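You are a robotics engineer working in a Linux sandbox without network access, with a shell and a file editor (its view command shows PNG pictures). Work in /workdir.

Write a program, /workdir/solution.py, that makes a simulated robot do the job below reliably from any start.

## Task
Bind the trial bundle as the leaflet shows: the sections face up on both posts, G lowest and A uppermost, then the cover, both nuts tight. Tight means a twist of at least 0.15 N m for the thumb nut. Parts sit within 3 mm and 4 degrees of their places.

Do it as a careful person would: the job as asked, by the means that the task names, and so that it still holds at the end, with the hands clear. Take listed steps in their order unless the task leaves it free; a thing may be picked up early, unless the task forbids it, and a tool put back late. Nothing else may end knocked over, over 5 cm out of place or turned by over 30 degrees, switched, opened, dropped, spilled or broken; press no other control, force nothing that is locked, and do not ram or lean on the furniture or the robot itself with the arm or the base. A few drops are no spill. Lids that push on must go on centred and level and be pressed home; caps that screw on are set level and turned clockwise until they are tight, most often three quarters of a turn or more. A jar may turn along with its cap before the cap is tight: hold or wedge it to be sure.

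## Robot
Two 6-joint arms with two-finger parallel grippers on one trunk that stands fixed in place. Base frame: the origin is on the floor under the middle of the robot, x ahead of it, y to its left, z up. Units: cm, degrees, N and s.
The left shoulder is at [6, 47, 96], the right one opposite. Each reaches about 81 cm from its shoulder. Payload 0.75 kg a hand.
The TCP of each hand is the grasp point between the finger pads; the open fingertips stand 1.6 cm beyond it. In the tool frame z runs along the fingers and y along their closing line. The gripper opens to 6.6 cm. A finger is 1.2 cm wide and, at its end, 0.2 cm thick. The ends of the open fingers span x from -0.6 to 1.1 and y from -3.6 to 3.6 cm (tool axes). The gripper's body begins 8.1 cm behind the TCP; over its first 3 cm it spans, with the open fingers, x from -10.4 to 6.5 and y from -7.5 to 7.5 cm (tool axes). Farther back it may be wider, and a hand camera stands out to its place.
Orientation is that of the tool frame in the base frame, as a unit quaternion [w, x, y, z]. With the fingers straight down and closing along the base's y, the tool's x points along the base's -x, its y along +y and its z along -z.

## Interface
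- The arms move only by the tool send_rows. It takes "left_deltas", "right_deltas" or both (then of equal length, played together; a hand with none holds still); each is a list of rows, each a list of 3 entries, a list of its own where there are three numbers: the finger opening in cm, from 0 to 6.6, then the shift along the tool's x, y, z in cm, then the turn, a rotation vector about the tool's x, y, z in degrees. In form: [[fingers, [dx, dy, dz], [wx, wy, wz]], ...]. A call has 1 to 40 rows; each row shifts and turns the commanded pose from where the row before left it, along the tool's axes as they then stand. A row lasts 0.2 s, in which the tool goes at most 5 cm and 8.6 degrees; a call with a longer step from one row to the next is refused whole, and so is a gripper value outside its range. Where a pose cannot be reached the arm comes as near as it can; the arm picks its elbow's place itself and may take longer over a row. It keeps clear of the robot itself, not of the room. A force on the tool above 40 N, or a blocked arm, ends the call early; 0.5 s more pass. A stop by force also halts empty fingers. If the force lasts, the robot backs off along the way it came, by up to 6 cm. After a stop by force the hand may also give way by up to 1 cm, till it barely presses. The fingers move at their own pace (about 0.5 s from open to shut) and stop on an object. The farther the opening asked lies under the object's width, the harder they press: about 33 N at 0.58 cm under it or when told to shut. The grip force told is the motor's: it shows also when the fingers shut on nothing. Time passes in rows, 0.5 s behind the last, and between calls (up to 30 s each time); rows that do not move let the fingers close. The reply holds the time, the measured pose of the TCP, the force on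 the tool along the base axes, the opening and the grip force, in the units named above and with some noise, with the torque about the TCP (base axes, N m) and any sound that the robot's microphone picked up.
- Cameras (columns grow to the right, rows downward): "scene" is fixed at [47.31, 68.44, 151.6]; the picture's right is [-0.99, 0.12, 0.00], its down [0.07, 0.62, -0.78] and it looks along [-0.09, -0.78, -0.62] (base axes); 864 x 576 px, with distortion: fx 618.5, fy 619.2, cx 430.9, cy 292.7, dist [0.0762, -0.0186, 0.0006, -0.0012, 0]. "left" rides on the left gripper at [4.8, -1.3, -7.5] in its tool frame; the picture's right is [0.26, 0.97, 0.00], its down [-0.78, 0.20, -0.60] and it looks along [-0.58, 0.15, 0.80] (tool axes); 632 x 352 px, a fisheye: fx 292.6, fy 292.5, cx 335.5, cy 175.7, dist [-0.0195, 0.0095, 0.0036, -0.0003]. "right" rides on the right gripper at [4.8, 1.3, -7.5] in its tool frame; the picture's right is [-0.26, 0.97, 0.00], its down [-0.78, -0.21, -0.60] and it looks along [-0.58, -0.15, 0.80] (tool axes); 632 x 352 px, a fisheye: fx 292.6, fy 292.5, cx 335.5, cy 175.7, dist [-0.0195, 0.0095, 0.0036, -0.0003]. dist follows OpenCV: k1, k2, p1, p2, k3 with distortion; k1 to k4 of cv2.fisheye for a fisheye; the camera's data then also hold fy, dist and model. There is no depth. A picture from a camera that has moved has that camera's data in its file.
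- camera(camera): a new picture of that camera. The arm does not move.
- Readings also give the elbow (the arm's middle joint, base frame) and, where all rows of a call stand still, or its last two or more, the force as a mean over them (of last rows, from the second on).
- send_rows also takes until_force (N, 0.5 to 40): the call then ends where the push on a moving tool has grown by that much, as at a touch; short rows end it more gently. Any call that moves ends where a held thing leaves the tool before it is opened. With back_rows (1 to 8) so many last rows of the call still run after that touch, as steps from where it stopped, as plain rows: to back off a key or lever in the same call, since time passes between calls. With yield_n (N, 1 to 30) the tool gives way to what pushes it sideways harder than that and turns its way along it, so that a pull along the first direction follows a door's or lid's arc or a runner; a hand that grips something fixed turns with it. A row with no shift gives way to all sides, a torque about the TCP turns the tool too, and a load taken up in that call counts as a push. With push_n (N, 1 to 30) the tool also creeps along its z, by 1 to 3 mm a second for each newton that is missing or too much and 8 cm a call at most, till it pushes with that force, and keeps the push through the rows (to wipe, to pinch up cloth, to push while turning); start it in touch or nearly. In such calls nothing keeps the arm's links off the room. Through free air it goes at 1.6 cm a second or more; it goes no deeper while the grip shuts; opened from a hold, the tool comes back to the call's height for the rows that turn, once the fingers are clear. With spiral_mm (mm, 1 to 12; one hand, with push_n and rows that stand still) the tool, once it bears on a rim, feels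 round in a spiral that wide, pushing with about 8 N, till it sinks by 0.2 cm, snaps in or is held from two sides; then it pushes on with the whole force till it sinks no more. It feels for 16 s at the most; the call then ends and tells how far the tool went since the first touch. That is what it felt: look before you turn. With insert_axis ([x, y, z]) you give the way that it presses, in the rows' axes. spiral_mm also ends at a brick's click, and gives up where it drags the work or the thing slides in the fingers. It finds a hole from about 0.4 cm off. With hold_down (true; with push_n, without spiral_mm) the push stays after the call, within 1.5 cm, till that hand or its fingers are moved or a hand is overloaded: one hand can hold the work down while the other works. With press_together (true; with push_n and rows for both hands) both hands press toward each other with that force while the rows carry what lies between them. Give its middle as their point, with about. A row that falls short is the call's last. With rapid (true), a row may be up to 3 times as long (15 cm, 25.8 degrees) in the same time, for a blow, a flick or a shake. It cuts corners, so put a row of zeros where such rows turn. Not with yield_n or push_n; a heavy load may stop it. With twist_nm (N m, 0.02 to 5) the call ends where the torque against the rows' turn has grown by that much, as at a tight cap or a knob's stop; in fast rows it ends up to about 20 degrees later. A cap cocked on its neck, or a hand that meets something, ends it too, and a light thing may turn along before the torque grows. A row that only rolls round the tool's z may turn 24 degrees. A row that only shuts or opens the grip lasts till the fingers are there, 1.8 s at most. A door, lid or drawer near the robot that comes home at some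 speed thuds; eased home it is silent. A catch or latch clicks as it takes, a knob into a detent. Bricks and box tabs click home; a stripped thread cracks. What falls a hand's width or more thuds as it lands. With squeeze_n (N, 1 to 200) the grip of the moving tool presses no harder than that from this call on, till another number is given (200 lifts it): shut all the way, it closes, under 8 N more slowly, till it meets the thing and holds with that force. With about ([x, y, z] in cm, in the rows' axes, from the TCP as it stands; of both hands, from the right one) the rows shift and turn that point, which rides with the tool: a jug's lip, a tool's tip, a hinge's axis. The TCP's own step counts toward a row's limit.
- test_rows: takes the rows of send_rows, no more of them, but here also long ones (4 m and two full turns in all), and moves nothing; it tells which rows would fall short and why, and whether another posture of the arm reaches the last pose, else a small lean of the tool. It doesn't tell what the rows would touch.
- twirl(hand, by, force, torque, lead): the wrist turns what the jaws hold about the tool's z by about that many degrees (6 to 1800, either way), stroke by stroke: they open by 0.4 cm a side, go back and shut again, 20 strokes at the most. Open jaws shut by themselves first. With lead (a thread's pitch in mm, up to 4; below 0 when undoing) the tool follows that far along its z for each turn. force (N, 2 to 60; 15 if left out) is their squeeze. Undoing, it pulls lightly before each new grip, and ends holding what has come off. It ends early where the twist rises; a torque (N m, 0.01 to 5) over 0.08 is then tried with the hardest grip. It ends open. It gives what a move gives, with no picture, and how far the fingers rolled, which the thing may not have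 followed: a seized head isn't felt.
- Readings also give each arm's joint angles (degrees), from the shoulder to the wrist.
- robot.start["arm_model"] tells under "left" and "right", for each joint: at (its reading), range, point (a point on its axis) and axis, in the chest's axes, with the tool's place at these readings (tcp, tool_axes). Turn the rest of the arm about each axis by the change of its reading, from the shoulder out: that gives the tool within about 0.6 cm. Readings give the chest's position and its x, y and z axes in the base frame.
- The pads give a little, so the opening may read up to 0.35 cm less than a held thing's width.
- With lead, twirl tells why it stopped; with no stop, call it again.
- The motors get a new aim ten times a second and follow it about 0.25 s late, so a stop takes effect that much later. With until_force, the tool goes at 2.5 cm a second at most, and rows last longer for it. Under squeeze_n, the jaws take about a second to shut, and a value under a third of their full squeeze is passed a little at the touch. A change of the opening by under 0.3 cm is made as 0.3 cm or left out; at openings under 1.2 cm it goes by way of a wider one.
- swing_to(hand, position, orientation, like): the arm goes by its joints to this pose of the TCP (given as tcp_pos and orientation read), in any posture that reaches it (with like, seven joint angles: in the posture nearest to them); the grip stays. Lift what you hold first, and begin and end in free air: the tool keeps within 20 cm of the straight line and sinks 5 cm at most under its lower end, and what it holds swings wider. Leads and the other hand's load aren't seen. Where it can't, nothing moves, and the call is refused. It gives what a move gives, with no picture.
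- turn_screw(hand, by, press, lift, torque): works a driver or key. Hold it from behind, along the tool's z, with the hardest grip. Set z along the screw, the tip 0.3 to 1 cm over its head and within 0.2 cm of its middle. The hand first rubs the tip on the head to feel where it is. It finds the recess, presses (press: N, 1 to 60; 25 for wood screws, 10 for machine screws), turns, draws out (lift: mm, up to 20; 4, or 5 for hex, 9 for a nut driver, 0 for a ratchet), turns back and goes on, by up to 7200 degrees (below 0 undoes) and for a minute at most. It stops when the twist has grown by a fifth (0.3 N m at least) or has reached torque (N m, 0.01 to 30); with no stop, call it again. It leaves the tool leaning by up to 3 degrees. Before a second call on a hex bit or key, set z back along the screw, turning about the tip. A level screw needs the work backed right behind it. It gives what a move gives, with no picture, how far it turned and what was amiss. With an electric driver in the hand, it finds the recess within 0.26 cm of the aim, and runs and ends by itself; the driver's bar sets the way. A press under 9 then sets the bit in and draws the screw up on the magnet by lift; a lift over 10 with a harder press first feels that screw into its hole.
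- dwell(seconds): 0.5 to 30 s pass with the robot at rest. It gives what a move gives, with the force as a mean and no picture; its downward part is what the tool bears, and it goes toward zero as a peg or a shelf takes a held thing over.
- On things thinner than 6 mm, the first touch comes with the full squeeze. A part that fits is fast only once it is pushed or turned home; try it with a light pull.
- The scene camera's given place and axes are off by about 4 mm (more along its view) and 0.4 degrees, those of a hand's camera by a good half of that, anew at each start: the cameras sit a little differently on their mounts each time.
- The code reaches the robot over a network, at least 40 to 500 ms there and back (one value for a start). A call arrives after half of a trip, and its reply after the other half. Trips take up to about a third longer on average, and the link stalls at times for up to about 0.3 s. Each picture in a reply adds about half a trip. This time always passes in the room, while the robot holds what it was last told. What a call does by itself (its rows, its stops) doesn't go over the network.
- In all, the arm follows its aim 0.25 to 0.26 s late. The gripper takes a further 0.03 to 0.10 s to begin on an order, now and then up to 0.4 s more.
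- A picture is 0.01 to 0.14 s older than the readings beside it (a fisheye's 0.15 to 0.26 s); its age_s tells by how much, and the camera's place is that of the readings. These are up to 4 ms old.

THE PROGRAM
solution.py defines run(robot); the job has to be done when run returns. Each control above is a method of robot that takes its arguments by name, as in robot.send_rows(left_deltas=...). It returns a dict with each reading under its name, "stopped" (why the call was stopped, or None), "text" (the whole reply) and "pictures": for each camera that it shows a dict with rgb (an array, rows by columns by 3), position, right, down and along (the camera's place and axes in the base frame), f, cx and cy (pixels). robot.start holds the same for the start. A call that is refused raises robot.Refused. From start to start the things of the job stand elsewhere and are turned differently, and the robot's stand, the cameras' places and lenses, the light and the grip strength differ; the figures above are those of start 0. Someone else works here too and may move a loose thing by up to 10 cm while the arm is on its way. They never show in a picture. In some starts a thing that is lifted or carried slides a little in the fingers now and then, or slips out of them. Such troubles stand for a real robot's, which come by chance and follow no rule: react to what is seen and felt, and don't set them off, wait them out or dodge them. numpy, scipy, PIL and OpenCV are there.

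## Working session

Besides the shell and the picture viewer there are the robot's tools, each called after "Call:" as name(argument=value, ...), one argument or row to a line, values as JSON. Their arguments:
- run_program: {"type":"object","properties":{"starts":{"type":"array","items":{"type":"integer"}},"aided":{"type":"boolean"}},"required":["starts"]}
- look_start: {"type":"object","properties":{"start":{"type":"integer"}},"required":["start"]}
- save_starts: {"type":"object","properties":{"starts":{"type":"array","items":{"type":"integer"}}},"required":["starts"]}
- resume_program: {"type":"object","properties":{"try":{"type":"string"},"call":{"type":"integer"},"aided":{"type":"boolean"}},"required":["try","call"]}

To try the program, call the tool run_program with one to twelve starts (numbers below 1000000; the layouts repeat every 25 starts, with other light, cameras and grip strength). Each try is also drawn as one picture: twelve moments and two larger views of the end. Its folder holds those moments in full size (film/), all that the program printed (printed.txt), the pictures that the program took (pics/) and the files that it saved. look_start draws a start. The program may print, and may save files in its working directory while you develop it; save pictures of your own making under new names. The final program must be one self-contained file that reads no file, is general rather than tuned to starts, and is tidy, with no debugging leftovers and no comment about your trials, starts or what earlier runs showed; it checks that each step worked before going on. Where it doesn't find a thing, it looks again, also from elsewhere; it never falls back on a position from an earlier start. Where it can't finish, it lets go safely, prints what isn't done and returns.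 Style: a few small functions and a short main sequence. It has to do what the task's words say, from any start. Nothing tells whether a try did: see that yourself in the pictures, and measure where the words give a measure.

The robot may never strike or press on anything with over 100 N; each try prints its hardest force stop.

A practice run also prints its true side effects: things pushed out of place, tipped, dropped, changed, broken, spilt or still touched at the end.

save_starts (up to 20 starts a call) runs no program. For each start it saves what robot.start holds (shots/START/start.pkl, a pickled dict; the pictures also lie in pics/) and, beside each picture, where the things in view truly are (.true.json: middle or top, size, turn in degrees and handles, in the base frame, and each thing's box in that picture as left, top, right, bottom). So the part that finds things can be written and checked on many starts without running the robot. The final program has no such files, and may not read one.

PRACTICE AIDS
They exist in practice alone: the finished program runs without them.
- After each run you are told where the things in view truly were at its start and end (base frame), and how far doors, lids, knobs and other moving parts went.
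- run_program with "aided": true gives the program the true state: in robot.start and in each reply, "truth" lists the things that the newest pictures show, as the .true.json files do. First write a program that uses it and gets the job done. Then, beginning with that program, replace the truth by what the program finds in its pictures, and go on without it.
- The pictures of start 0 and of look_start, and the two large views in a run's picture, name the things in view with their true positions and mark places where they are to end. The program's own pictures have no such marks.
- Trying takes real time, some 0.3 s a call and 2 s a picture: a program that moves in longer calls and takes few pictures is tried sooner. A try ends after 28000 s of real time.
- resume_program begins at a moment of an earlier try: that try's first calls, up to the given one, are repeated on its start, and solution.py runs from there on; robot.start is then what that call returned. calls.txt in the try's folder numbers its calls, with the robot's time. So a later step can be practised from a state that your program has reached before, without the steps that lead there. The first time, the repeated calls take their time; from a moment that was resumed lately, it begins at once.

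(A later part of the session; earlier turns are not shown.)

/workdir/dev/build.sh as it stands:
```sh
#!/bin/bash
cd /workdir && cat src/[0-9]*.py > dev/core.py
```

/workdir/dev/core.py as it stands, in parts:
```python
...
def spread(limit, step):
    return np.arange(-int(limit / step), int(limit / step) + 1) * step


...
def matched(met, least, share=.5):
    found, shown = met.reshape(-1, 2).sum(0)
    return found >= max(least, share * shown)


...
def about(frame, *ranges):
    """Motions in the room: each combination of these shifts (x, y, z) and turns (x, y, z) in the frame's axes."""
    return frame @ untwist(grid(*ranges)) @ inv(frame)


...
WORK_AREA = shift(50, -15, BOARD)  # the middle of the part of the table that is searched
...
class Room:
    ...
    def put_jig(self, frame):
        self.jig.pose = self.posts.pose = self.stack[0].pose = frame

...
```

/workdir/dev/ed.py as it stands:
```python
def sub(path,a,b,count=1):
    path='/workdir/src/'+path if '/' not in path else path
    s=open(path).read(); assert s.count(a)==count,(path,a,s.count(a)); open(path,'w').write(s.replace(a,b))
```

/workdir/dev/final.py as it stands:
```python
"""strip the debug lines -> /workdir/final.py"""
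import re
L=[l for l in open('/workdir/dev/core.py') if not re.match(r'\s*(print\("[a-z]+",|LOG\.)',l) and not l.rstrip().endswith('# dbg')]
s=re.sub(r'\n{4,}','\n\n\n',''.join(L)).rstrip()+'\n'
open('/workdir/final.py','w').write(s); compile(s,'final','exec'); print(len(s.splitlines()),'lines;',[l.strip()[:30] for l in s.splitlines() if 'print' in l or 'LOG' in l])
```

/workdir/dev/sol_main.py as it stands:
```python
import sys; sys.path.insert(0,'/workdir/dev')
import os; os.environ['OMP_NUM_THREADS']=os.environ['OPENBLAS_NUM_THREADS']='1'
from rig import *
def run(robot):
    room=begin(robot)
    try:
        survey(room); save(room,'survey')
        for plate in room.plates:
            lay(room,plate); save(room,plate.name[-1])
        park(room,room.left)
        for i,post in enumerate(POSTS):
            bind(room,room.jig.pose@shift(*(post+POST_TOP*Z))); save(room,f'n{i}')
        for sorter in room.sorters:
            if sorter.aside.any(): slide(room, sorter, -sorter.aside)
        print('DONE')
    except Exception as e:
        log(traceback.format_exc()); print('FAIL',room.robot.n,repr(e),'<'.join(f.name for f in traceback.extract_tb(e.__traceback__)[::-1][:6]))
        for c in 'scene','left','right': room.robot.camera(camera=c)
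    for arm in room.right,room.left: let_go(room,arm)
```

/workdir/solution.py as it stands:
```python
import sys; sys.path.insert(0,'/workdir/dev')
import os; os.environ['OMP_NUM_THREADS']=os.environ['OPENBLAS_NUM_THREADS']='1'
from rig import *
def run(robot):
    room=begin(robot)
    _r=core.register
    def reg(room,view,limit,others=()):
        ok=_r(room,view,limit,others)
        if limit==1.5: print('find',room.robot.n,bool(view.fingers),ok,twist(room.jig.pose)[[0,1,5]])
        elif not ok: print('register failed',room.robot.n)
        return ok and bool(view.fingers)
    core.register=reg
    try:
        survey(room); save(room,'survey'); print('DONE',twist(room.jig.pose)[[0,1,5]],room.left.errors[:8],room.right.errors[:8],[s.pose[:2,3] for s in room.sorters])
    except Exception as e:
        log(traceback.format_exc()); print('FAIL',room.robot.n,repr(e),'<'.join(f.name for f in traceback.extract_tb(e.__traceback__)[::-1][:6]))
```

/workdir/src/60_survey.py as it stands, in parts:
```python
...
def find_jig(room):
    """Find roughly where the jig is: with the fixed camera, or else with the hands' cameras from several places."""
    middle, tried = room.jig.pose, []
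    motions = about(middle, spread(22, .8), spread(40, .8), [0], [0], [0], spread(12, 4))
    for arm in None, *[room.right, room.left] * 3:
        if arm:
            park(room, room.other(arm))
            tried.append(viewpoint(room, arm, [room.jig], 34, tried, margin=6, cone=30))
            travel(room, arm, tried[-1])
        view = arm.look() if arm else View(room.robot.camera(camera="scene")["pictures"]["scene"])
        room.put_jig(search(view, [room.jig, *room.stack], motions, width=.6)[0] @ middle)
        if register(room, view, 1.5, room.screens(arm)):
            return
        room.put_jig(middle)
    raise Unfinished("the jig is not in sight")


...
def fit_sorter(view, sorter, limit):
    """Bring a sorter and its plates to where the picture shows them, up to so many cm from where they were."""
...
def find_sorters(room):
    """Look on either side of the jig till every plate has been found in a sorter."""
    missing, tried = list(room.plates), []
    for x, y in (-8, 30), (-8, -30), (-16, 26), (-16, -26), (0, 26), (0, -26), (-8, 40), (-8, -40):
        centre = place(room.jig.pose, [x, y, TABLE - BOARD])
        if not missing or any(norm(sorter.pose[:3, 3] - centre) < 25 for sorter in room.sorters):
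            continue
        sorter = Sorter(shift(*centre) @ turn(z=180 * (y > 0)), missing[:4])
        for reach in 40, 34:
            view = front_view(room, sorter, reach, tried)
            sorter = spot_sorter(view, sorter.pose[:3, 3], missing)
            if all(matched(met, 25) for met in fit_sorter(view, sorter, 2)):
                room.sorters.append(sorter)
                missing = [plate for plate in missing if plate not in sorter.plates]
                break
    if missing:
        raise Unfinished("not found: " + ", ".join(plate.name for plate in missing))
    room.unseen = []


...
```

View /workdir/view/a.png

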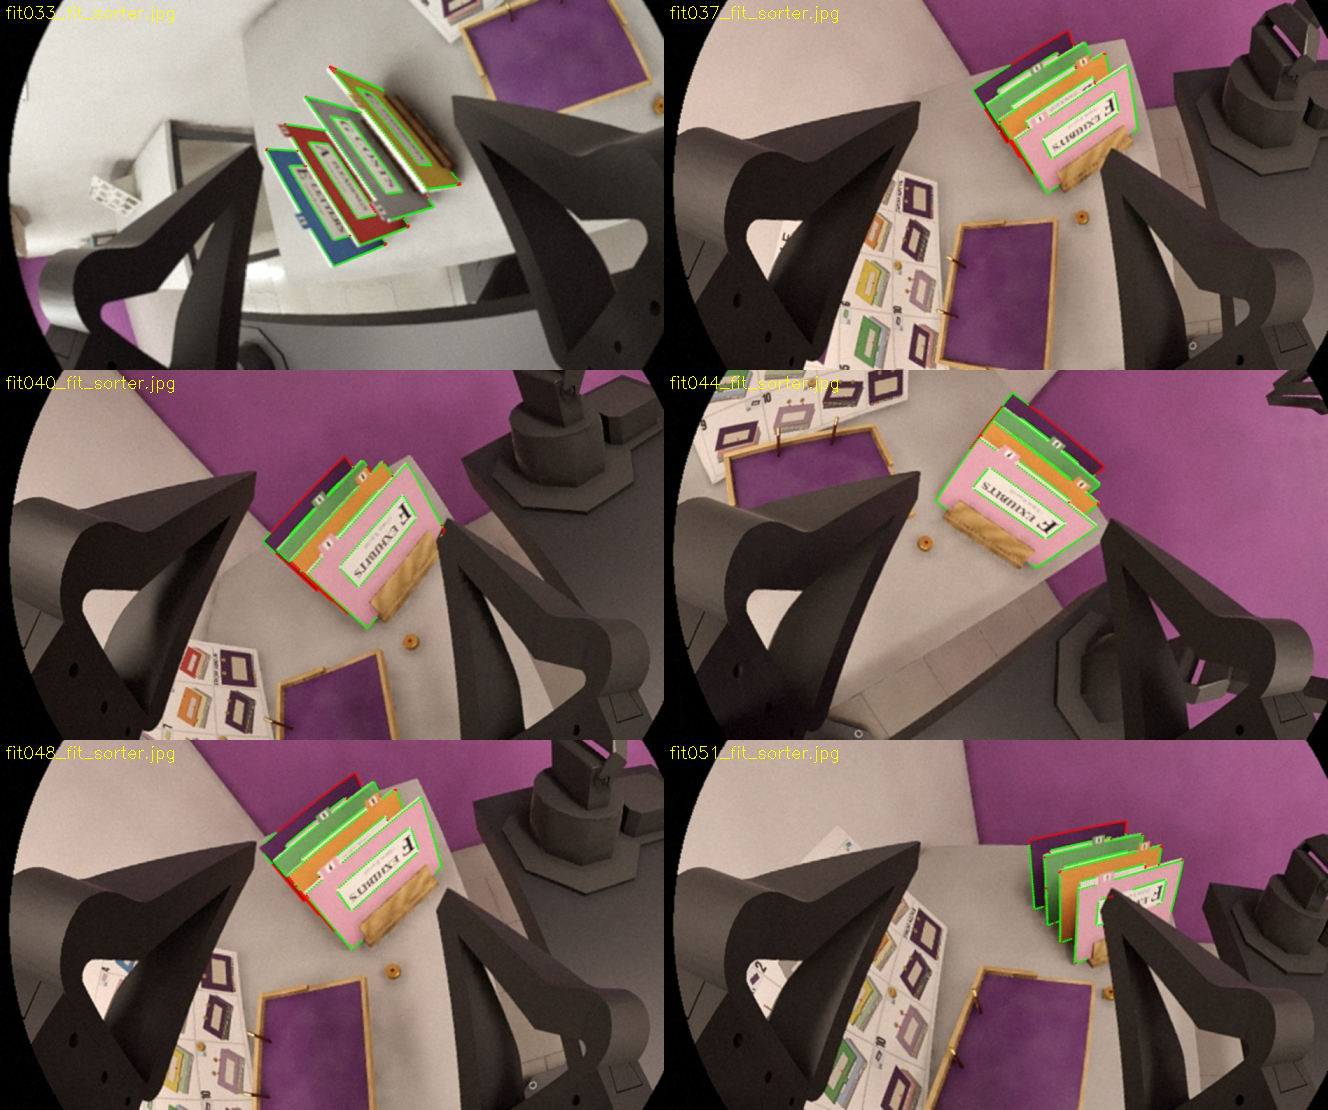

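```bash
cd /workdir/dev && python3 - <<'EOF'
from ed import sub
sub('60_survey.py','''            if all(matched(met, 25) for met in fit_sorter(view, sorter, 2)):''','''            if sum(matched(met, 25) for met in fit_sorter(view, sorter, 2)) >= min(4, len(missing) - 1):''')
sub('60_survey.py','''    middle, tried = room.jig.pose, []
    motions = about(middle, spread(22, .8), spread(40, .8), [0], [0], [0], spread(12, 4))
''','''    motions, tried = about(WORK_AREA, spread(22, .8), spread(40, .8), [0], [0], [0], spread(12, 4)), []
''')
sub('60_survey.py','[0] @ middle)','[0] @ WORK_AREA)')
sub('60_survey.py','room.put_jig(middle)','room.put_jig(WORK_AREA)')
EOF
cd ..; dev/build.sh; cat dev/drops.py; python3 dev/drops.py 2>&1 | tail -40 | cut -c1-200
```

```text
import sys,re,glob
for d in sorted(sum((glob.glob(f'/workdir/runs/{r}_start*') for r in sys.argv[1:]),[])):
    try: B=re.split(r'\n(?=#\d+ )',open(d+'/replies.txt').read())
    except: continue
    log=open(d+'/log.txt').read()
    for i,b in enumerate(B):
        if 'left the tool' in b:
            h=re.search(r'\((\w+) hand\)',b)[1]; w=re.search(h+r'_gripper_width: (\S+)',b)[1]; n=int(b[1:].split()[0])
            if float(w)>.1: continue
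            j=max(k for k in range(i) if '<grip<' in B[k][:20]); t=lambda b:float(re.search(r'clock: (\S+)',b)[1]); p=lambda b:re.search(h+r'_tcp_pos: (.*)',b)[1]
            st=re.search(rf'STOP {n} .*',log); nuts=re.findall(r"'thumb nut', (\[.*?\], \d+)",st[0]) if st else ''
            print(d[14:],n,h,B[j].split()[1][10:],b.split()[1][12:],'dt %.1f'%(t(b)-t(B[j])),p(B[j]),p(b),nuts if 'nut' in B[j][:40] else '')
```

```bash
cd /workdir; python3 dev/drops.py 028 029 038 040 041 2>&1 | cut -c1-220; for r in 028 029 038 040 041; do ls -d runs/${r}_* | wc -l; done
```

```text
028_start0 107 right clasp glide dt 4.5 [57.63, -33.9, 88.88] [52.31, -31.48, 106.39] 
028_start17 441 right pick_nut travel dt 3.9 [28.1, -16.92, 76.26] [30.84, -18.99, 88.29] ['[26.9, -0.3, 74.6], 0', '[31.8, -23.1, 74.6], 0']
028_start17 773 right pick_nut travel dt 6.8 [50.05, -15.95, 86.25] [49.67, -15.58, 91.57] ['[50.8, -14.0, 86.4], 4', '[51.1, -22.0, 86.1], 4']
028_start20 262 left clasp glide dt 2.2 [30.65, 6.59, 89.14] [30.34, 6.7, 94.59] 
028_start23 417 right clasp glide dt 2.1 [49.91, -55.24, 89.42] [49.85, -55.19, 94.74] 
029_start0 647 right pick_nut travel dt 4.4 [51.56, -9.21, 86.75] [59.1, -5.63, 90.89] ['[56.8, -7.0, 85.0], 0', '[59.6, -14.1, 84.9], 0']
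029_start20 317 right clasp glide dt 2.4 [44.63, -44.19, 89.11] [44.94, -44.03, 94.91] 
029_start23 428 right clasp glide dt 2.3 [49.9, -55.41, 89.59] [49.9, -55.63, 94.9] 
038_start10 95 right clasp glide dt 2.1 [47.7, -44.95, 88.74] [47.94, -45.26, 94.61] 
038_start12 104 right clasp glide dt 2.4 [35.31, -39.68, 88.92] [35.38, -39.69, 94.64] 
038_start2 608 right screw_down stroke dt 3.0 [59.94, -24.78, 87.11] [59.87, -25.89, 86.75] 
038_start6 439 right pick_nut travel dt 5.8 [37.83, -24.36, 75.92] [47.65, -24.61, 94.45] ['[44.2, -24.2, 85.0], 0', '[37.6, -36.0, 74.6], 0']
040_start20 618 right pick_nut glide dt 2.0 [37.84, -31.51, 76.36] [38.14, -32.13, 81.45] ['[44.6, -18.9, 84.9], 0', '[38.1, -35.5, 74.6], 180']
040_start30 89 right clasp glide dt 2.5 [34.99, -50.09, 89.08] [34.99, -50.22, 95.03] 
041_start56 120 right clasp glide dt 2.1 [51.36, -43.28, 88.67] [51.48, -43.33, 94.32] 
041_start56 523 right clasp glide dt 2.2 [50.63, -59.52, 89.39] [50.89, -59.79, 95.25] 
12
12
12
12
12
```

```bash
cd /workdir; python3 dev/final.py; cp dev/sol_main.py solution.py; rm -rf runs/02[0-7]_*/look*.pkl
```

```text
1616 lines; ['print("The bundle is bound.")', 'print(f"Stopped, as {reason}. ']
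```

Call:
run_program(
  starts=[300,301,302,303,304,307,308,309,310,316,319,320],
  aided=true,
)

```text
start 300: the program ran to its end; ended at 1794 s after 973 calls; force stops 0; side effects: none; picture: runs/048_start300/film.png
truly, at the start (base frame, cm): costs section middle [42.5, 14.3, 83.5], turned -165.0 degrees; exhibits section middle [57.6, -33.9, 83.5], turned -24.0 degrees; letters section middle [39.7, 24.9, 83.5], turned -165.0 degrees; reports section middle [53.1, -43.9, 83.5], turned -24.0 degrees; statements section middle [43.9, 8.9, 83.5], turned -165.0 degrees; orders section middle [55.4, -38.9, 83.5], turned -24.0 degrees; pleadings section middle [41.1, 19.6, 83.5], turned -165.0 degrees; front cover middle [50.9, -49.0, 83.1], turned -24.0 degrees; thumb nut middle [58.0, -25.0, 74.6], turned -169.0 degrees; thumb nut middle [38.1, -22.7, 74.6], turned 101.0 degrees; back board middle [53.5, -10.0, 82.7], turned -90.0 degrees; paper sorter middle [41.8, 16.9, 76.5], turned -75.0 degrees
truly, at the end (base frame, cm): costs section middle [52.7, -10.2, 80.4], turned -90.0 degrees; exhibits section middle [52.7, -10.0, 80.9], turned -90.0 degrees; letters section middle [52.7, -10.2, 81.5], turned -90.0 degrees; reports section middle [52.7, -10.1, 82.2], turned -90.0 degrees; statements section middle [52.7, -10.1, 82.8], turned -90.0 degrees; orders section middle [52.7, -10.1, 83.4], turned -90.0 degrees; pleadings section middle [52.7, -10.1, 83.8], turned -90.0 degrees; front cover middle [53.4, -10.1, 84.2], turned -90.0 degrees; thumb nut middle [59.6, -6.1, 84.9], turned -1.0 degrees; thumb nut middle [59.6, -14.1, 84.9], turned 41.0 degrees
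  STOP 967 send_rows stopped in row 3 (right hand): the held thing left the tool; the comma
DONE

start 301: the program ran to its end; ended at 1594 s after 831 calls; force stops 1, the hardest at 52 N; side effects: none; picture: runs/048_start301/film.png
truly, at the start (base frame, cm): costs section middle [40.8, 3.5, 83.5], turned -153.0 degrees; exhibits section middle [44.3, -49.8, 83.5], turned -18.0 degrees; letters section middle [35.9, 13.3, 83.5], turned -153.0 degrees; reports section middle [40.9, -60.2, 83.5], turned -18.0 degrees; statements section middle [43.3, -1.4, 83.5], turned -153.0 degrees; orders section middle [42.6, -55.0, 83.5], turned -18.0 degrees; pleadings section middle [38.4, 8.4, 83.5], turned -153.0 degrees; front cover middle [39.2, -65.5, 83.1], turned -18.0 degrees; thumb nut middle [38.7, -16.4, 74.6], turned -33.0 degrees; thumb nut middle [37.8, -30.5, 74.6], turned -178.0 degrees; back board middle [48.5, -25.0, 82.7], turned -90.0 degrees; paper sorter middle [39.6, 5.9, 76.5], turned -63.0 degrees; leaflet middle [75.5, -13.5, 87.3], turned -91.0 degrees
truly, at the end (base frame, cm): costs section middle [47.8, -25.0, 80.5], turned -90.0 degrees; exhibits section middle [47.9, -25.0, 81.0], turned -90.0 degrees; letters section middle [47.9, -24.9, 81.5], turned -90.0 degrees; reports section middle [47.9, -24.9, 82.2], turned -90.0 degrees; statements section middle [47.9, -24.9, 82.8], turned -90.0 degrees; orders section middle [47.9, -25.0, 83.4], turned -90.0 degrees; pleadings section middle [47.9, -25.0, 83.8], turned -90.0 degrees; front cover middle [48.6, -25.0, 84.2], turned -90.0 degrees; thumb nut middle [54.7, -29.0, 84.9], turned -93.0 degrees; thumb nut middle [54.8, -21.0, 84.9], turned -143.0 degrees
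  STOP 102 send_rows stopped in row 9 (right hand): the force on the tool passed its limit 
DONE

start 302: the program ran to its end; ended at 1548 s after 785 calls; force stops 0; side effects: none; picture: runs/048_start302/film.png
truly, at the start (base frame, cm): costs section middle [45.7, 8.5, 83.5], turned -164.0 degrees; exhibits section middle [41.9, -36.2, 83.5], turned -11.0 degrees; letters section middle [42.6, 19.1, 83.5], turned -164.0 degrees; reports section middle [39.7, -47.0, 83.5], turned -11.0 degrees; statements section middle [47.2, 3.2, 83.5], turned -164.0 degrees; orders section middle [40.8, -41.6, 83.5], turned -11.0 degrees; pleadings section middle [44.2, 13.8, 83.5], turned -164.0 degrees; front cover middle [38.6, -52.4, 83.1], turned -11.0 degrees; thumb nut middle [40.4, -6.1, 74.6], turned -70.0 degrees; thumb nut middle [40.5, -21.3, 74.6], turned -74.0 degrees; paper sorter middle [44.9, 11.2, 76.5], turned -74.0 degrees; back board middle [53.5, -20.0, 82.7], turned -90.0 degrees
truly, at the end (base frame, cm): costs section middle [52.7, -20.1, 80.4], turned -90.0 degrees; exhibits section middle [52.8, -20.1, 80.9], turned -90.0 degrees; letters section middle [52.8, -20.0, 81.5], turned -90.0 degrees; reports section middle [52.8, -20.1, 82.2], turned -90.0 degrees; statements section middle [52.8, -20.1, 82.8], turned -90.0 degrees; orders section middle [52.9, -20.0, 83.4], turned -91.0 degrees; pleadings section middle [52.8, -20.1, 83.8], turned -90.0 degrees; front cover middle [53.5, -19.8, 84.2], turned -91.0 degrees; thumb nut middle [59.7, -24.0, 84.9], turned -84.0 degrees; thumb nut middle [59.7, -16.0, 84.9], turned 152.0 degrees
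DONE

start 303: the program ran to its end; ended at 1603 s after 746 calls; force stops 0; side effects: none; picture: runs/048_start303/film.png
truly, at the start (base frame, cm): costs section middle [48.0, 15.0, 83.5], turned 158.0 degrees; exhibits section middle [38.7, -34.0, 83.5], turned 30.0 degrees; letters section middle [52.1, 25.2, 83.5], turned 158.0 degrees; reports section middle [44.2, -43.5, 83.5], turned 30.0 degrees; statements section middle [46.0, 9.9, 83.5], turned 158.0 degrees; orders section middle [41.4, -38.8, 83.5], turned 30.0 degrees; pleadings section middle [50.1, 20.1, 83.5], turned 158.0 degrees; front cover middle [47.0, -48.3, 83.1], turned 30.0 degrees; thumb nut middle [31.6, -20.9, 74.6], turned 79.0 degrees; thumb nut middle [45.0, -0.3, 74.6], turned 115.0 degrees; back board middle [48.5, -15.0, 82.7], turned -90.0 degrees
truly, at the end (base frame, cm): costs section middle [47.8, -15.0, 80.5], turned -90.0 degrees; exhibits section middle [47.8, -14.9, 81.0], turned -90.0 degrees; letters section middle [47.8, -14.8, 81.5], turned -91.0 degrees; reports section middle [47.8, -14.8, 82.2], turned -91.0 degrees; statements section middle [47.8, -14.8, 82.8], turned -90.0 degrees; orders section middle [47.8, -14.9, 83.4], turned -90.0 degrees; pleadings section middle [47.9, -14.9, 83.8], turned -90.0 degrees; front cover middle [48.5, -14.7, 84.2], turned -91.0 degrees; thumb nut middle [54.7, -19.0, 84.9], turned 74.0 degrees; thumb nut middle [54.7, -11.0, 84.9], turned 50.0 degrees
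DONE

start 304: the program ran to its end; ended at 328 s after 177 calls; force stops 0; side effects: none; picture: runs/048_start304/film.png
truly, at the start (base frame, cm): costs section middle [44.4, 4.7, 83.5], turned -145.0 degrees; exhibits section middle [52.2, -45.3, 83.5], turned -35.0 degrees; letters section middle [38.1, 13.7, 83.5], turned -145.0 degrees; reports section middle [45.9, -54.3, 83.5], turned -35.0 degrees; statements section middle [47.6, 0.2, 83.5], turned -145.0 degrees; orders section middle [49.1, -49.8, 83.5], turned -35.0 degrees; pleadings section middle [41.3, 9.2, 83.5], turned -145.0 degrees; front cover middle [42.7, -58.8, 83.1], turned -35.0 degrees; thumb nut middle [31.6, -11.5, 74.6], turned -71.0 degrees; thumb nut middle [29.5, -24.7, 74.6], turned 165.0 degrees; paper sorter middle [42.8, 7.0, 76.5], turned -55.0 degrees; paper sorter middle [47.5, -52.0, 76.5], turned -125.0 degrees; back board middle [43.5, -20.0, 82.7], turned -90.0 degrees
truly, at the end (base frame, cm): costs section middle [42.8, -20.2, 80.5], turned -89.0 degrees; exhibits section middle [42.8, -20.1, 81.0], turned -90.0 degrees; letters section middle [33.8, -1.9, 81.5], turned -143.0 degrees; reports section middle [45.9, -54.3, 83.5], turned -35.0 degrees; statements section middle [47.6, 0.2, 83.5], turned -145.0 degrees; orders section middle [49.1, -49.8, 83.5], turned -35.0 degrees; pleadings section middle [41.2, 9.3, 83.5], turned -145.0 degrees; front cover middle [42.7, -58.8, 83.1], turned -35.0 degrees; thumb nut middle [34.4, -16.3, 74.6], turned -55.0 degrees; thumb nut middle [29.5, -24.7, 74.6], turned 165.0 degrees
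  STOP 168 send_rows stopped in row 7 (left hand): the held thing left the tool; the comman
FAIL 168 Dropped('the left hand has lost its load') send<follow<travel<hand_over<lay<run

start 307: the program ran to its end; ended at 1581 s after 795 calls; force stops 0; side effects: none; picture: runs/048_start307/film.png
truly, at the start (base frame, cm): costs section middle [47.7, 2.5, 83.5], turned 167.0 degrees; exhibits section middle [41.5, -47.7, 83.5], turned -15.0 degrees; letters section middle [50.1, 13.2, 83.5], turned 167.0 degrees; reports section middle [38.7, -58.3, 83.5], turned -15.0 degrees; statements section middle [46.5, -2.9, 83.5], turned 167.0 degrees; orders section middle [40.1, -53.0, 83.5], turned -15.0 degrees; pleadings section middle [48.9, 7.8, 83.5], turned 167.0 degrees; front cover middle [37.3, -63.7, 83.1], turned -15.0 degrees; thumb nut middle [34.0, -39.5, 74.6], turned 163.0 degrees; thumb nut middle [40.5, -40.2, 74.6], turned 117.0 degrees; back board middle [43.5, -25.0, 82.7], turned -90.0 degrees; paper sorter middle [48.3, 5.2, 76.5], turned -103.0 degrees; leaflet middle [65.7, -30.4, 87.3], turned -84.0 degrees; paper sorter middle [39.4, -55.7, 76.5], turned -105.0 degrees
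truly, at the end (base frame, cm): costs section middle [42.8, -25.0, 80.5], turned -90.0 degrees; exhibits section middle [42.8, -25.1, 81.0], turned -90.0 degrees; letters section middle [42.8, -25.1, 81.6], turned -90.0 degrees; reports section middle [42.8, -25.1, 82.2], turned -90.0 degrees; statements section middle [42.8, -25.1, 82.8], turned -90.0 degrees; orders section middle [42.8, -25.0, 83.4], turned -90.0 degrees; pleadings section middle [42.7, -25.0, 83.8], turned -90.0 degrees; front cover middle [43.5, -25.0, 84.2], turned -90.0 degrees; thumb nut middle [49.7, -21.0, 84.9], turned 3.0 degrees; thumb nut middle [49.6, -29.0, 85.0], turned 90.0 degrees
DONE

start 308: the program ran to its end; ended at 1608 s after 833 calls; force stops 1, the hardest at 40 N; side effects: none; picture: runs/048_start308/film.png
truly, at the start (base frame, cm): costs section middle [47.2, 11.7, 83.5], turned 178.0 degrees; exhibits section middle [42.2, -37.3, 83.5], turned -10.0 degrees; letters section middle [47.7, 22.7, 83.5], turned 178.0 degrees; reports section middle [40.4, -48.1, 83.5], turned -10.0 degrees; statements section middle [47.0, 6.2, 83.5], turned 178.0 degrees; orders section middle [41.3, -42.7, 83.5], turned -10.0 degrees; pleadings section middle [47.4, 17.2, 83.5], turned 178.0 degrees; front cover middle [39.4, -53.5, 83.1], turned -10.0 degrees; thumb nut middle [36.1, -18.1, 74.6], turned -93.0 degrees; thumb nut middle [31.8, -4.4, 74.6], turned -78.0 degrees; back board middle [48.5, -15.0, 82.7], turned -90.0 degrees; paper sorter middle [47.3, 14.4, 76.5], turned -92.0 degrees; paper sorter middle [40.8, -45.4, 76.5], turned -100.0 degrees
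truly, at the end (base frame, cm): costs section middle [47.9, -14.9, 80.5], turned -90.0 degrees; exhibits section middle [47.9, -14.9, 80.9], turned -90.0 degrees; letters section middle [47.9, -14.8, 81.5], turned -90.0 degrees; reports section middle [47.9, -14.8, 82.2], turned -90.0 degrees; statements section middle [47.9, -14.9, 82.8], turned -89.0 degrees; orders section middle [47.9, -15.0, 83.4], turned -89.0 degrees; pleadings section middle [47.9, -15.0, 83.8], turned -89.0 degrees; front cover middle [48.6, -14.9, 84.2], turned -89.0 degrees; thumb nut middle [54.8, -10.9, 84.9], turned 135.0 degrees; thumb nut middle [54.8, -18.9, 84.9], turned -67.0 degrees
  STOP 812 send_rows stopped in row 3 (right hand): the held thing left the tool; the comma
  STOP 827 send_rows stopped in row 3 (right hand): the force on the tool passed its limit 
DONE

start 309: the program ran to its end; ended at 1669 s after 830 calls; force stops 0; side effects: none; picture: runs/048_start309/film.png
truly, at the start (base frame, cm): costs section middle [47.9, 8.9, 83.5], turned -179.0 degrees; exhibits section middle [40.8, -41.9, 83.5], turned -7.0 degrees; letters section middle [47.8, 19.9, 83.5], turned -179.0 degrees; reports section middle [39.5, -52.8, 83.5], turned -7.0 degrees; statements section middle [48.0, 3.4, 83.5], turned -179.0 degrees; orders section middle [40.2, -47.4, 83.5], turned -7.0 degrees; pleadings section middle [47.8, 14.4, 83.5], turned -179.0 degrees; front cover middle [38.9, -58.3, 83.1], turned -7.0 degrees; thumb nut middle [57.7, -2.6, 74.6], turned 10.0 degrees; thumb nut middle [34.7, -23.2, 74.6], turned 83.0 degrees; paper sorter middle [47.9, 11.7, 76.5], turned -89.0 degrees; back board middle [53.5, -20.0, 82.7], turned -90.0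 degrees
truly, at the end (base frame, cm): costs section middle [52.8, -20.0, 80.4], turned -90.0 degrees; exhibits section middle [52.8, -20.0, 80.9], turned -90.0 degrees; letters section middle [52.8, -20.0, 81.5], turned -90.0 degrees; reports section middle [52.8, -20.0, 82.2], turned -90.0 degrees; statements section middle [52.8, -20.0, 82.8], turned -90.0 degrees; orders section middle [52.8, -20.0, 83.4], turned -90.0 degrees; pleadings section middle [52.8, -20.0, 83.8], turned -90.0 degrees; front cover middle [53.5, -19.9, 84.2], turned -91.0 degrees; thumb nut middle [59.7, -16.0, 84.9], turned 15.0 degrees; thumb nut middle [59.6, -24.0, 84.9], turned -163.0 degrees
DONE

start 310: the program ran to its end; ended at 1551 s after 758 calls; force stops 0; side effects: none; picture: runs/048_start310/film.png
truly, at the start (base frame, cm): costs section middle [48.8, 8.7, 83.5], turned 175.0 degrees; exhibits section middle [47.8, -44.9, 83.5], turned -31.0 degrees; letters section middle [49.8, 19.7, 83.5], turned 175.0 degrees; reports section middle [42.1, -54.3, 83.5], turned -31.0 degrees; statements section middle [48.4, 3.3, 83.5], turned 175.0 degrees; orders section middle [45.0, -49.6, 83.5], turned -31.0 degrees; pleadings section middle [49.3, 14.2, 83.5], turned 175.0 degrees; front cover middle [39.2, -59.0, 83.1], turned -31.0 degrees; thumb nut middle [30.7, -10.5, 74.6], turned -147.0 degrees; paper sorter middle [49.1, 11.5, 76.5], turned -95.0 degrees; back board middle [43.5, -20.0, 82.7], turned -90.0 degrees
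truly, at the end (base frame, cm): costs section middle [42.8, -19.9, 80.5], turned -90.0 degrees; exhibits section middle [42.9, -20.0, 81.0], turned -89.0 degrees; letters section middle [42.9, -20.0, 81.6], turned -89.0 degrees; reports section middle [42.9, -19.9, 82.2], turned -90.0 degrees; statements section middle [42.9, -20.0, 82.8], turned -90.0 degrees; orders section middle [42.9, -20.0, 83.4], turned -89.0 degrees; pleadings section middle [42.9, -19.7, 83.8], turned -91.0 degrees; front cover middle [43.6, -19.7, 84.2], turned -91.0 degrees; thumb nut middle [49.8, -23.9, 84.9], turned 113.0 degrees; thumb nut middle [49.8, -15.9, 84.9], turned 110.0 degrees
DONE

start 316: the program ran to its end; ended at 1577 s after 748 calls; force stops 0; side effects: none; picture: runs/048_start316/film.png
truly, at the start (base frame, cm): costs section middle [48.8, 8.5, 83.5], turned -165.0 degrees; exhibits section middle [52.8, -44.0, 83.5], turned -5.0 degrees; letters section middle [45.9, 19.1, 83.5], turned -165.0 degrees; reports section middle [51.8, -55.0, 83.5], turned -5.0 degrees; statements section middle [50.2, 3.2, 83.5], turned -165.0 degrees; orders section middle [52.3, -49.5, 83.5], turned -5.0 degrees; pleadings section middle [47.3, 13.8, 83.5], turned -165.0 degrees; front cover middle [51.3, -60.5, 83.1], turned -5.0 degrees; thumb nut middle [26.9, -19.9, 74.6], turned -21.0 degrees; thumb nut middle [29.8, -9.1, 74.6], turned -149.0 degrees; paper sorter middle [48.1, 11.2, 76.5], turned -75.0 degrees; paper sorter middle [52.1, -52.3, 76.5], turned -95.0 degrees
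truly, at the end (base frame, cm): costs section middle [42.8, -20.0, 80.5], turned -90.0 degrees; exhibits section middle [42.8, -20.0, 81.0], turned -90.0 degrees; letters section middle [42.8, -20.0, 81.6], turned -90.0 degrees; reports section middle [42.7, -19.9, 82.2], turned -90.0 degrees; statements section middle [42.8, -20.0, 82.8], turned -90.0 degrees; orders section middle [42.8, -19.9, 83.4], turned -90.0 degrees; pleadings section middle [42.8, -19.9, 83.8], turned -90.0 degrees; front cover middle [43.6, -20.0, 84.2], turned -90.0 degrees; thumb nut middle [49.7, -24.0, 84.9], turned -18.0 degrees; thumb nut middle [29.9, -9.2, 75.1], turned 166.0 degrees
  STOP 358 send_rows stopped in row 8 (right hand): the force on the tool changed by as muc
FAIL 741 Unfinished("a nut can't be taken up") pick_nut<bind<run

start 319: the program ran to its end; ended at 1653 s after 837 calls; force stops 0; side effects: none; picture: runs/048_start319/film.png
truly, at the start (base frame, cm): costs section middle [41.1, 7.3, 83.5], turned -176.0 degrees; exhibits section middle [42.4, -41.2, 83.5], turned 4.0 degrees; letters section middle [40.3, 18.3, 83.5], turned -176.0 degrees; reports section middle [43.1, -52.2, 83.5], turned 4.0 degrees; statements section middle [41.5, 1.8, 83.5], turned -176.0 degrees; orders section middle [42.8, -46.7, 83.5], turned 4.0 degrees; pleadings section middle [40.7, 12.8, 83.5], turned -176.0 degrees; front cover middle [43.5, -57.7, 83.1], turned 4.0 degrees; thumb nut middle [40.9, -5.0, 74.6], turned -129.0 degrees; thumb nut middle [61.0, -36.4, 74.6], turned 0.0 degrees; paper sorter middle [40.9, 10.1, 76.5], turned -86.0 degrees; paper sorter middle [43.0, -49.4, 76.5], turned -86.0 degrees
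truly, at the end (base frame, cm): costs section middle [52.8, -20.0, 80.5], turned -90.0 degrees; exhibits section middle [52.8, -20.0, 81.0], turned -90.0 degrees; letters section middle [52.8, -20.0, 81.5], turned -90.0 degrees; reports section middle [52.8, -20.0, 82.2], turned -90.0 degrees; statements section middle [52.8, -20.0, 82.8], turned -90.0 degrees; orders section middle [52.8, -20.0, 83.4], turned -90.0 degrees; pleadings section middle [52.8, -20.0, 83.8], turned -90.0 degrees; front cover middle [53.5, -19.8, 84.2], turned -91.0 degrees; thumb nut middle [59.7, -24.0, 84.9], turned -94.0 degrees; thumb nut middle [59.7, -16.0, 84.9], turned -165.0 degrees
DONE

start 320: the program ran to its end; ended at 1565 s after 774 calls; force stops 0; side effects: none; picture: runs/048_start320/film.png
truly, at the start (base frame, cm): costs section middle [37.3, 13.5, 83.5], turned -176.0 degrees; exhibits section middle [42.6, -38.9, 83.5], turned 21.0 degrees; letters section middle [36.6, 24.4, 83.5], turned -176.0 degrees; reports section middle [46.5, -49.2, 83.5], turned 21.0 degrees; statements section middle [37.6, 8.0, 83.5], turned -176.0 degrees; orders section middle [44.5, -44.1, 83.5], turned 21.0 degrees; pleadings section middle [36.9, 18.9, 83.5], turned -176.0 degrees; front cover middle [48.4, -54.4, 83.1], turned 21.0 degrees; thumb nut middle [23.7, -11.1, 74.6], turned 84.0 degrees; thumb nut middle [37.7, -31.5, 74.6], turned -2.0 degrees; back board middle [38.5, -15.0, 82.7], turned -90.0 degrees; paper sorter middle [37.1, 16.2, 76.5], turned -86.0 degrees; leaflet middle [68.7, -12.7, 87.3], turned -89.0 degrees; paper sorter middle [45.5, -46.7, 76.5], turned -69.0 degrees
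truly, at the end (base frame, cm): costs section middle [37.9, -15.0, 80.5], turned -90.0 degrees; exhibits section middle [37.9, -15.0, 81.0], turned -90.0 degrees; letters section middle [37.9, -15.0, 81.5], turned -90.0 degrees; reports section middle [37.8, -14.9, 82.2], turned -90.0 degrees; statements section middle [37.9, -15.0, 82.8], turned -90.0 degrees; orders section middle [37.9, -15.0, 83.4], turned -90.0 degrees; pleadings section middle [37.9, -15.0, 83.8], turned -90.0 degrees; front cover middle [38.6, -14.9, 84.2], turned -90.0 degrees; thumb nut middle [44.8, -11.0, 84.9], turned 126.0 degrees; thumb nut middle [44.7, -19.0, 84.9], turned -163.0 degrees
  STOP 485 send_rows stopped in row 6 (right hand): the held thing left the tool; the comma
  STOP 522 send_rows stopped in row 1 (right hand): the held thing left the tool; the comma
DONE
```

```bash
cd /workdir; cat dev/f.sh dev/r.sh; echo ---316; sed -n '/== n0/,$p' runs/048_start316/log.txt | cut -c1-190 | head -60; echo ---301; sed -n '/== G/,/== F/p' runs/048_start301/log.txt | cut -c1-420 | head -12; echo ---308; tail -12 runs/048_start308/log.txt | cut -c1-600
```

```text
#!/bin/bash
# f.sh run start : compact log
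grep -v '^  File\|^    \|Traceback\|^$\|^core' /workdir/runs/$1_start$2/log.txt | tr -s ' ' | sed 's/\[ /[/g; s/ \]/]/g' | sed -E 's/^([0-9]+ stroke [0-9]+) .* ([0-9]+:[^ ]+ (SLIP )?T.*)/\1 \2/; s/(\.[0-9]{2})[0-9]+/\1/g' | cut -c1-${3:-130}
#!/bin/bash
# r.sh run start from to [hand] : compact replies
H=${5:-right}
awk -v a=$3 -v b=$4 '/^#[0-9]+ /{n=substr($1,2)+0; p=(n>=a&&n<=b)} p' /workdir/runs/$1_start$2/replies.txt | grep -v "^clock\|^chest\|_elbow\|_orientation\|_torque\|_grasp" | grep -v "^$([ $H = right ] && echo left || echo right)_" | tr '\n' ' ' | sed "s/#/\n#/g; s/send<//g; s/send_rows//g; s/${H}_//g; s/wrist_force/F/g; s/gripper_width/w/g; s/joint angles/J/g; s/tcp_pos/p/g; s/, / /g; s/'//g" | cut -c1-${6:-200}; echo
---316
== n0 at call 605 cpu 54
609 spots [0.67] [30.26 -9.32 74.  ]
609 nut 11 [22 48] [30.62 -9.69 74.  ] [-0. -0.  1.] 
612 spots [] []
615 spots [0.57] [29.76 -8.82 74.  ]
615 nut 12 [27 54] [29.98 -8.48 74.01] [0. 0. 1.] 
618 spots [0.95] [30.26 -8.57 74.  ]
618 nut 0 [50 54] [30.15 -8.65 73.97] [-0.  0.  1.] 
618 pinch right [349.32  -5.77   0.01] 1.7507248 0.16067955997004332 [60.09 36.3  97.11 -7.85 44.95 76.23]
622 spots [0.6] [30.01 -8.82 74.  ]
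622 nut 13 [20 54] [30.45 -9.43 73.99] [-0.  0.  1.] T[29.9, -9.2][73.6, 76.6] y166 t90
626 spots [0.68] [30.26 -9.07 74.  ]
626 nut 2 [25 54] [30.23 -8.68 73.99] [-0. -0.  1.] 
629 spots [] []
632 spots [0.59] [30.01 -8.82 74.  ]
632 nut 2 [27 54] [29.98 -8.47 74.  ] [0. 0. 1.] 
635 spots [0.94] [30.01 -8.57 74.  ]
635 nut 4 [52 54] [30.12 -8.47 73.94] [0. 0. 1.] 
635 pinch right [348.92  -6.4   -0.05] 1.8008118 0.17458487778980947 [60.64 36.56 96.74 -8.77 45.07 77.81]
639 spots [0.61] [30.01 -8.82 74.  ]
639 nut 2 [20 54] [30.17 -8.52 74.01] [0. 0. 1.] T[29.9, -9.2][73.6, 76.6] y166 t90
643 spots [0.67] [30.01 -9.07 74.  ]
643 nut 2 [26 54] [30.18 -8.67 73.99] [-0. -0.  1.] 
646 spots [] []
649 spots [0.49] [30.01 -8.82 74.  ]
649 nut 12 [27 54] [30.14 -8.48 74.01] [-0.  0.  1.] 
652 spots [0.95] [30.01 -8.57 74.  ]
652 nut 0 [51 54] [30.09 -8.54 73.98] [0. 0. 1.] 
652 pinch right [349.32  -5.77   0.01] 1.7597122 0.159425830040606 [60.33 36.45 96.9  -7.89 45.06 76.49]
656 spots [0.59] [30.01 -8.82 74.  ]
656 nut 2 [19 54] [30.12 -8.51 74.01] [0. 0. 1.] T[29.9, -9.2][73.6, 76.6] y166 t90
660 spots [0.71] [30.01 -9.07 74.  ]
660 nut 2 [28 54] [30.14 -8.68 73.99] [-0. -0.  1.] 
663 spots [] []
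666 spots [0.62] [30.01 -8.82 74.  ]
666 nut 2 [30 54] [29.95 -8.47 74.  ] [0. 0. 1.] 
669 spots [0.95] [30.01 -8.32 74.  ]
669 nut 0 [52 54] [30.06 -8.44 73.98] [0. 0. 1.] 
669 pinch right [349.32  -6.07  -0.02] 1.7899933 0.16398898399038495 [60.6  36.56 96.79 -8.36 45.07 77.08]
673 spots [0.59] [30.01 -8.82 74.  ]
673 nut 10 [21 54] [30.32 -8.59 73.99] [0. 0. 1.] T[29.9, -9.2][73.6, 76.6] y166 t90
677 spots [0.7] [30.01 -9.07 74.  ]
677 nut 2 [26 54] [30.12 -8.71 73.99] [-0. -0.  1.] 
680 spots [] []
683 spots [0.56] [30.01 -8.82 74.  ]
683 nut 2 [30 54] [29.95 -8.48 74.  ] [0. 0. 1.] 
686 spots [0.95] [30.01 -8.32 74.  ]
686 nut 0 [48 54] [30.04 -8.42 73.98] [-0.  0.  1.] 
686 pinch right [ 6.72 -6.55  0.01] 1.7493515 0.1809230526160117 [60.41 35.67 98.79 -8.14 42.01 59.55]
690 spots [0.6] [30.26 -8.82 74.  ]
690 nut 2 [24 54] [30.28 -8.48 74.01] [0. 0. 1.] T[29.9, -9.2][73.6, 76.6] y166 t90
694 spots [0.71] [30.01 -9.07 74.  ]
694 nut 2 [27 54] [30.11 -8.73 73.99] [-0. -0.  1.] 
697 spots [] []
700 spots [0.6] [29.76 -8.82 74.  ]
700 nut 2 [27 54] [29.84 -8.51 73.99] [0. 0. 1.] 
703 spots [0.96] [30.01 -8.32 74.  ]
703 nut 0 [50 54] [30.03 -8.4  73.98] [0. 0. 1.] 
703 pinch right [ 6.72 -6.55  0.01] 1.7478027 0.18120282066147242 [60.44 35.74 98.73 -8.19 42.01 59.61]
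707 spots [0.61] [30.26 -8.82 74.  ]
---301
== G at call 93 cpu 17
98 hover section F right [ 28  55  59  59 127 128 141 141] [-0.02  0.46  0.48  0.26 -1.02  0.4 ]
  STOP 102 send_rows stopped in row 9 (right hand): the force on the tool passed its limit at 52 N (the readings are from after the stop); the commanded pose is now the measured one [('costs sec', [47.7, -25.2, 80.5], 0), ('exhibits ', [44.3, -49.6, 83.5], 92), ('letters s', [35.9, 13.3, 83.5], 90), ('reports s', [40.9, -60.2, 83.5], 90), ('statement', [43.3, -1.4, 83.5], 90), ('orders se', [42.6, -55.0, 83.5], 90), 
110 standing section F [141 141] [-0.27  0.14  0.1   0.36  0.16  1.3 ]
127 held section F [223 256] [-0.16  0.85 -0.43  0.84  1.45 -1.21] 1
137 holes [-0.04 -0.    0.57 -0.03 -0.    0.59] true [ 0.1  -0.2   0.66] yaw 0 tilt 2
140 holes [ 0.07 -0.13 -0.08  0.08 -0.13 -0.02] true [ 0.27 -0.3  -0.  ] yaw 0 tilt 5
146 holes [-0.03  0.1   0.25 -0.02  0.1   0.3 ] true [ 0.18 -0.2   0.22] yaw 0 tilt 4
149 holes [-0.04  0.05 -1.02 -0.07  0.05 -1.02] true [-0.07  0.02 -1.06] yaw 1 tilt 8
152 holes [-0.06  0.04 -1.68 -0.08  0.04 -1.68] true [ 0.03 -0.1  -1.66] yaw 0 tilt 8
158 lies [239 263] [ 0.02 -0.01  0.01  0.35  0.54  0.48] true [-0.    0.02 -4.7 ] yaw 1 tilt 0
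== F at call 158 cpu 20
---308
746 stroke 1485 135:-0.01/0.3/2.03  T[54.7, -11.1][84.5, 85.8] y-97 t0
752 stroke 1620 135:0.02/0.3/2.03  T[54.6, -11.1][84.4, 85.7] y128 t0
758 stroke 1755 135:-0.01/0.3/2.03  T[54.8, -11.0][84.4, 85.7] y-7 t0
764 stroke 1890 135:-0.03/0.2/2.03  T[54.8, -11.0][84.4, 85.7] y-142 t0
775 stroke 2025 60:-0.12/0.0/2.03 75:-0.08/0.1/2.03 90:-0.06/0.1/2.03 105:-0.06/0.2/2.03 120:-0.04/0.2/2.03 135:0.06/0.3/2.03  T[54.7, -11.1][84.3, 85.6] y83 t0
789 stroke 2160 15:0.03/-0.0/2.03 30:-0.10/-0.0/2.03 45:-0.08/-0.0/2.03 60:-0.03/0.0/2.03 75:-0.01/0.1/2.03 90:-0.09/0.1/2.03 105:-0.00/0.2/2.03 120:-0.06/0.2/2.03 135:0.01/0.2/2.03  T[54.7, -11.1][84.3, 85.6] y-53 t0
803 stroke 2295 15:0.00/0.0/2.03 30:0.01/0.0/2.03 45:0.03/0.1/2.03 60:0.11/0.0/2.03 75:0.09/0.1/2.03 90:0.06/0.1/2.03 105:0.17/0.1/2.03 120:0.34/0.2/2.04 135:0.36/0.2/2.04  T[54.8, -11.1][84.3, 85.6] y176 t0
  STOP 812 send_rows stopped in row 3 (right hand): the held thing left the tool; the commanded pose is now the measured one [('costs sec', [47.9, -14.9, 80.9], 3), ('exhibits ', [47.9, -14.9, 81.4], 3), ('letters s', [48.0, -14.8, 82.0], 3), ('reports s', [48.0, -14.8, 82.6], 3), ('statement', [48.1, -14.9, 83.3], 3), ('orders se', [48.1, -15.0, 83.8], 3), ('pleadings', [48.1, -14.9, 84.3], 3), ('front cov', [48.9, -14.9, 84.6], 3), ('thumb nut', [55.1, -10.9, 85.0], 3), ('thumb nut', [55.1, -18.9, 85.0], 3), ('back boar', [48.8, -14.9, 83.1], 3), ('paper sor', [47.3, 14.5, 76.5], 0), ('leafl
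812 stroke 2355 15:0.29/0.1/2.09 30:0.05/0.3/1.99 45:0.18/0.5/1.83 60:0.02/0.3/0.0 SLIP T[55.1, -10.9][84.3, 85.7] y170 t3
  STOP 827 send_rows stopped in row 3 (right hand): the force on the tool passed its limit at 40 N (the readings are from after the stop); the commanded pose is now the measured one [('costs sec', [47.9, -14.9, 80.5], 0), ('exhibits ', [47.9, -14.9, 81.0], 0), ('letters s', [47.9, -14.8, 81.6], 0), ('reports s', [47.9, -14.8, 82.2], 0), ('statement', [47.9, -14.9, 82.8], 0), ('orders se', [47.9, -15.0, 83.4], 0), ('pleadings', [47.9, -14.9, 83.8], 0), ('front cov', [48.6, -14.9, 84.2], 0), ('thumb nut', [54.8, -10.9, 84.9], 0), ('thumb nut', [54.8, -18.9, 84.9], 0), ('back boar', [48.6, -14.9,
827 stroke 2445 15:0.34/-0.0/2.04 30:0.32/-0.0/2.09 45:-0.03/0.2/2.03 60:0.17/0.4/1.9 75:0.29/0.5/1.89 90:0.07/1.2/0.0 SLIP T[54.8, -10.9][84.3, 85.6] y134 t0
== n1 at call 829 cpu 62
```

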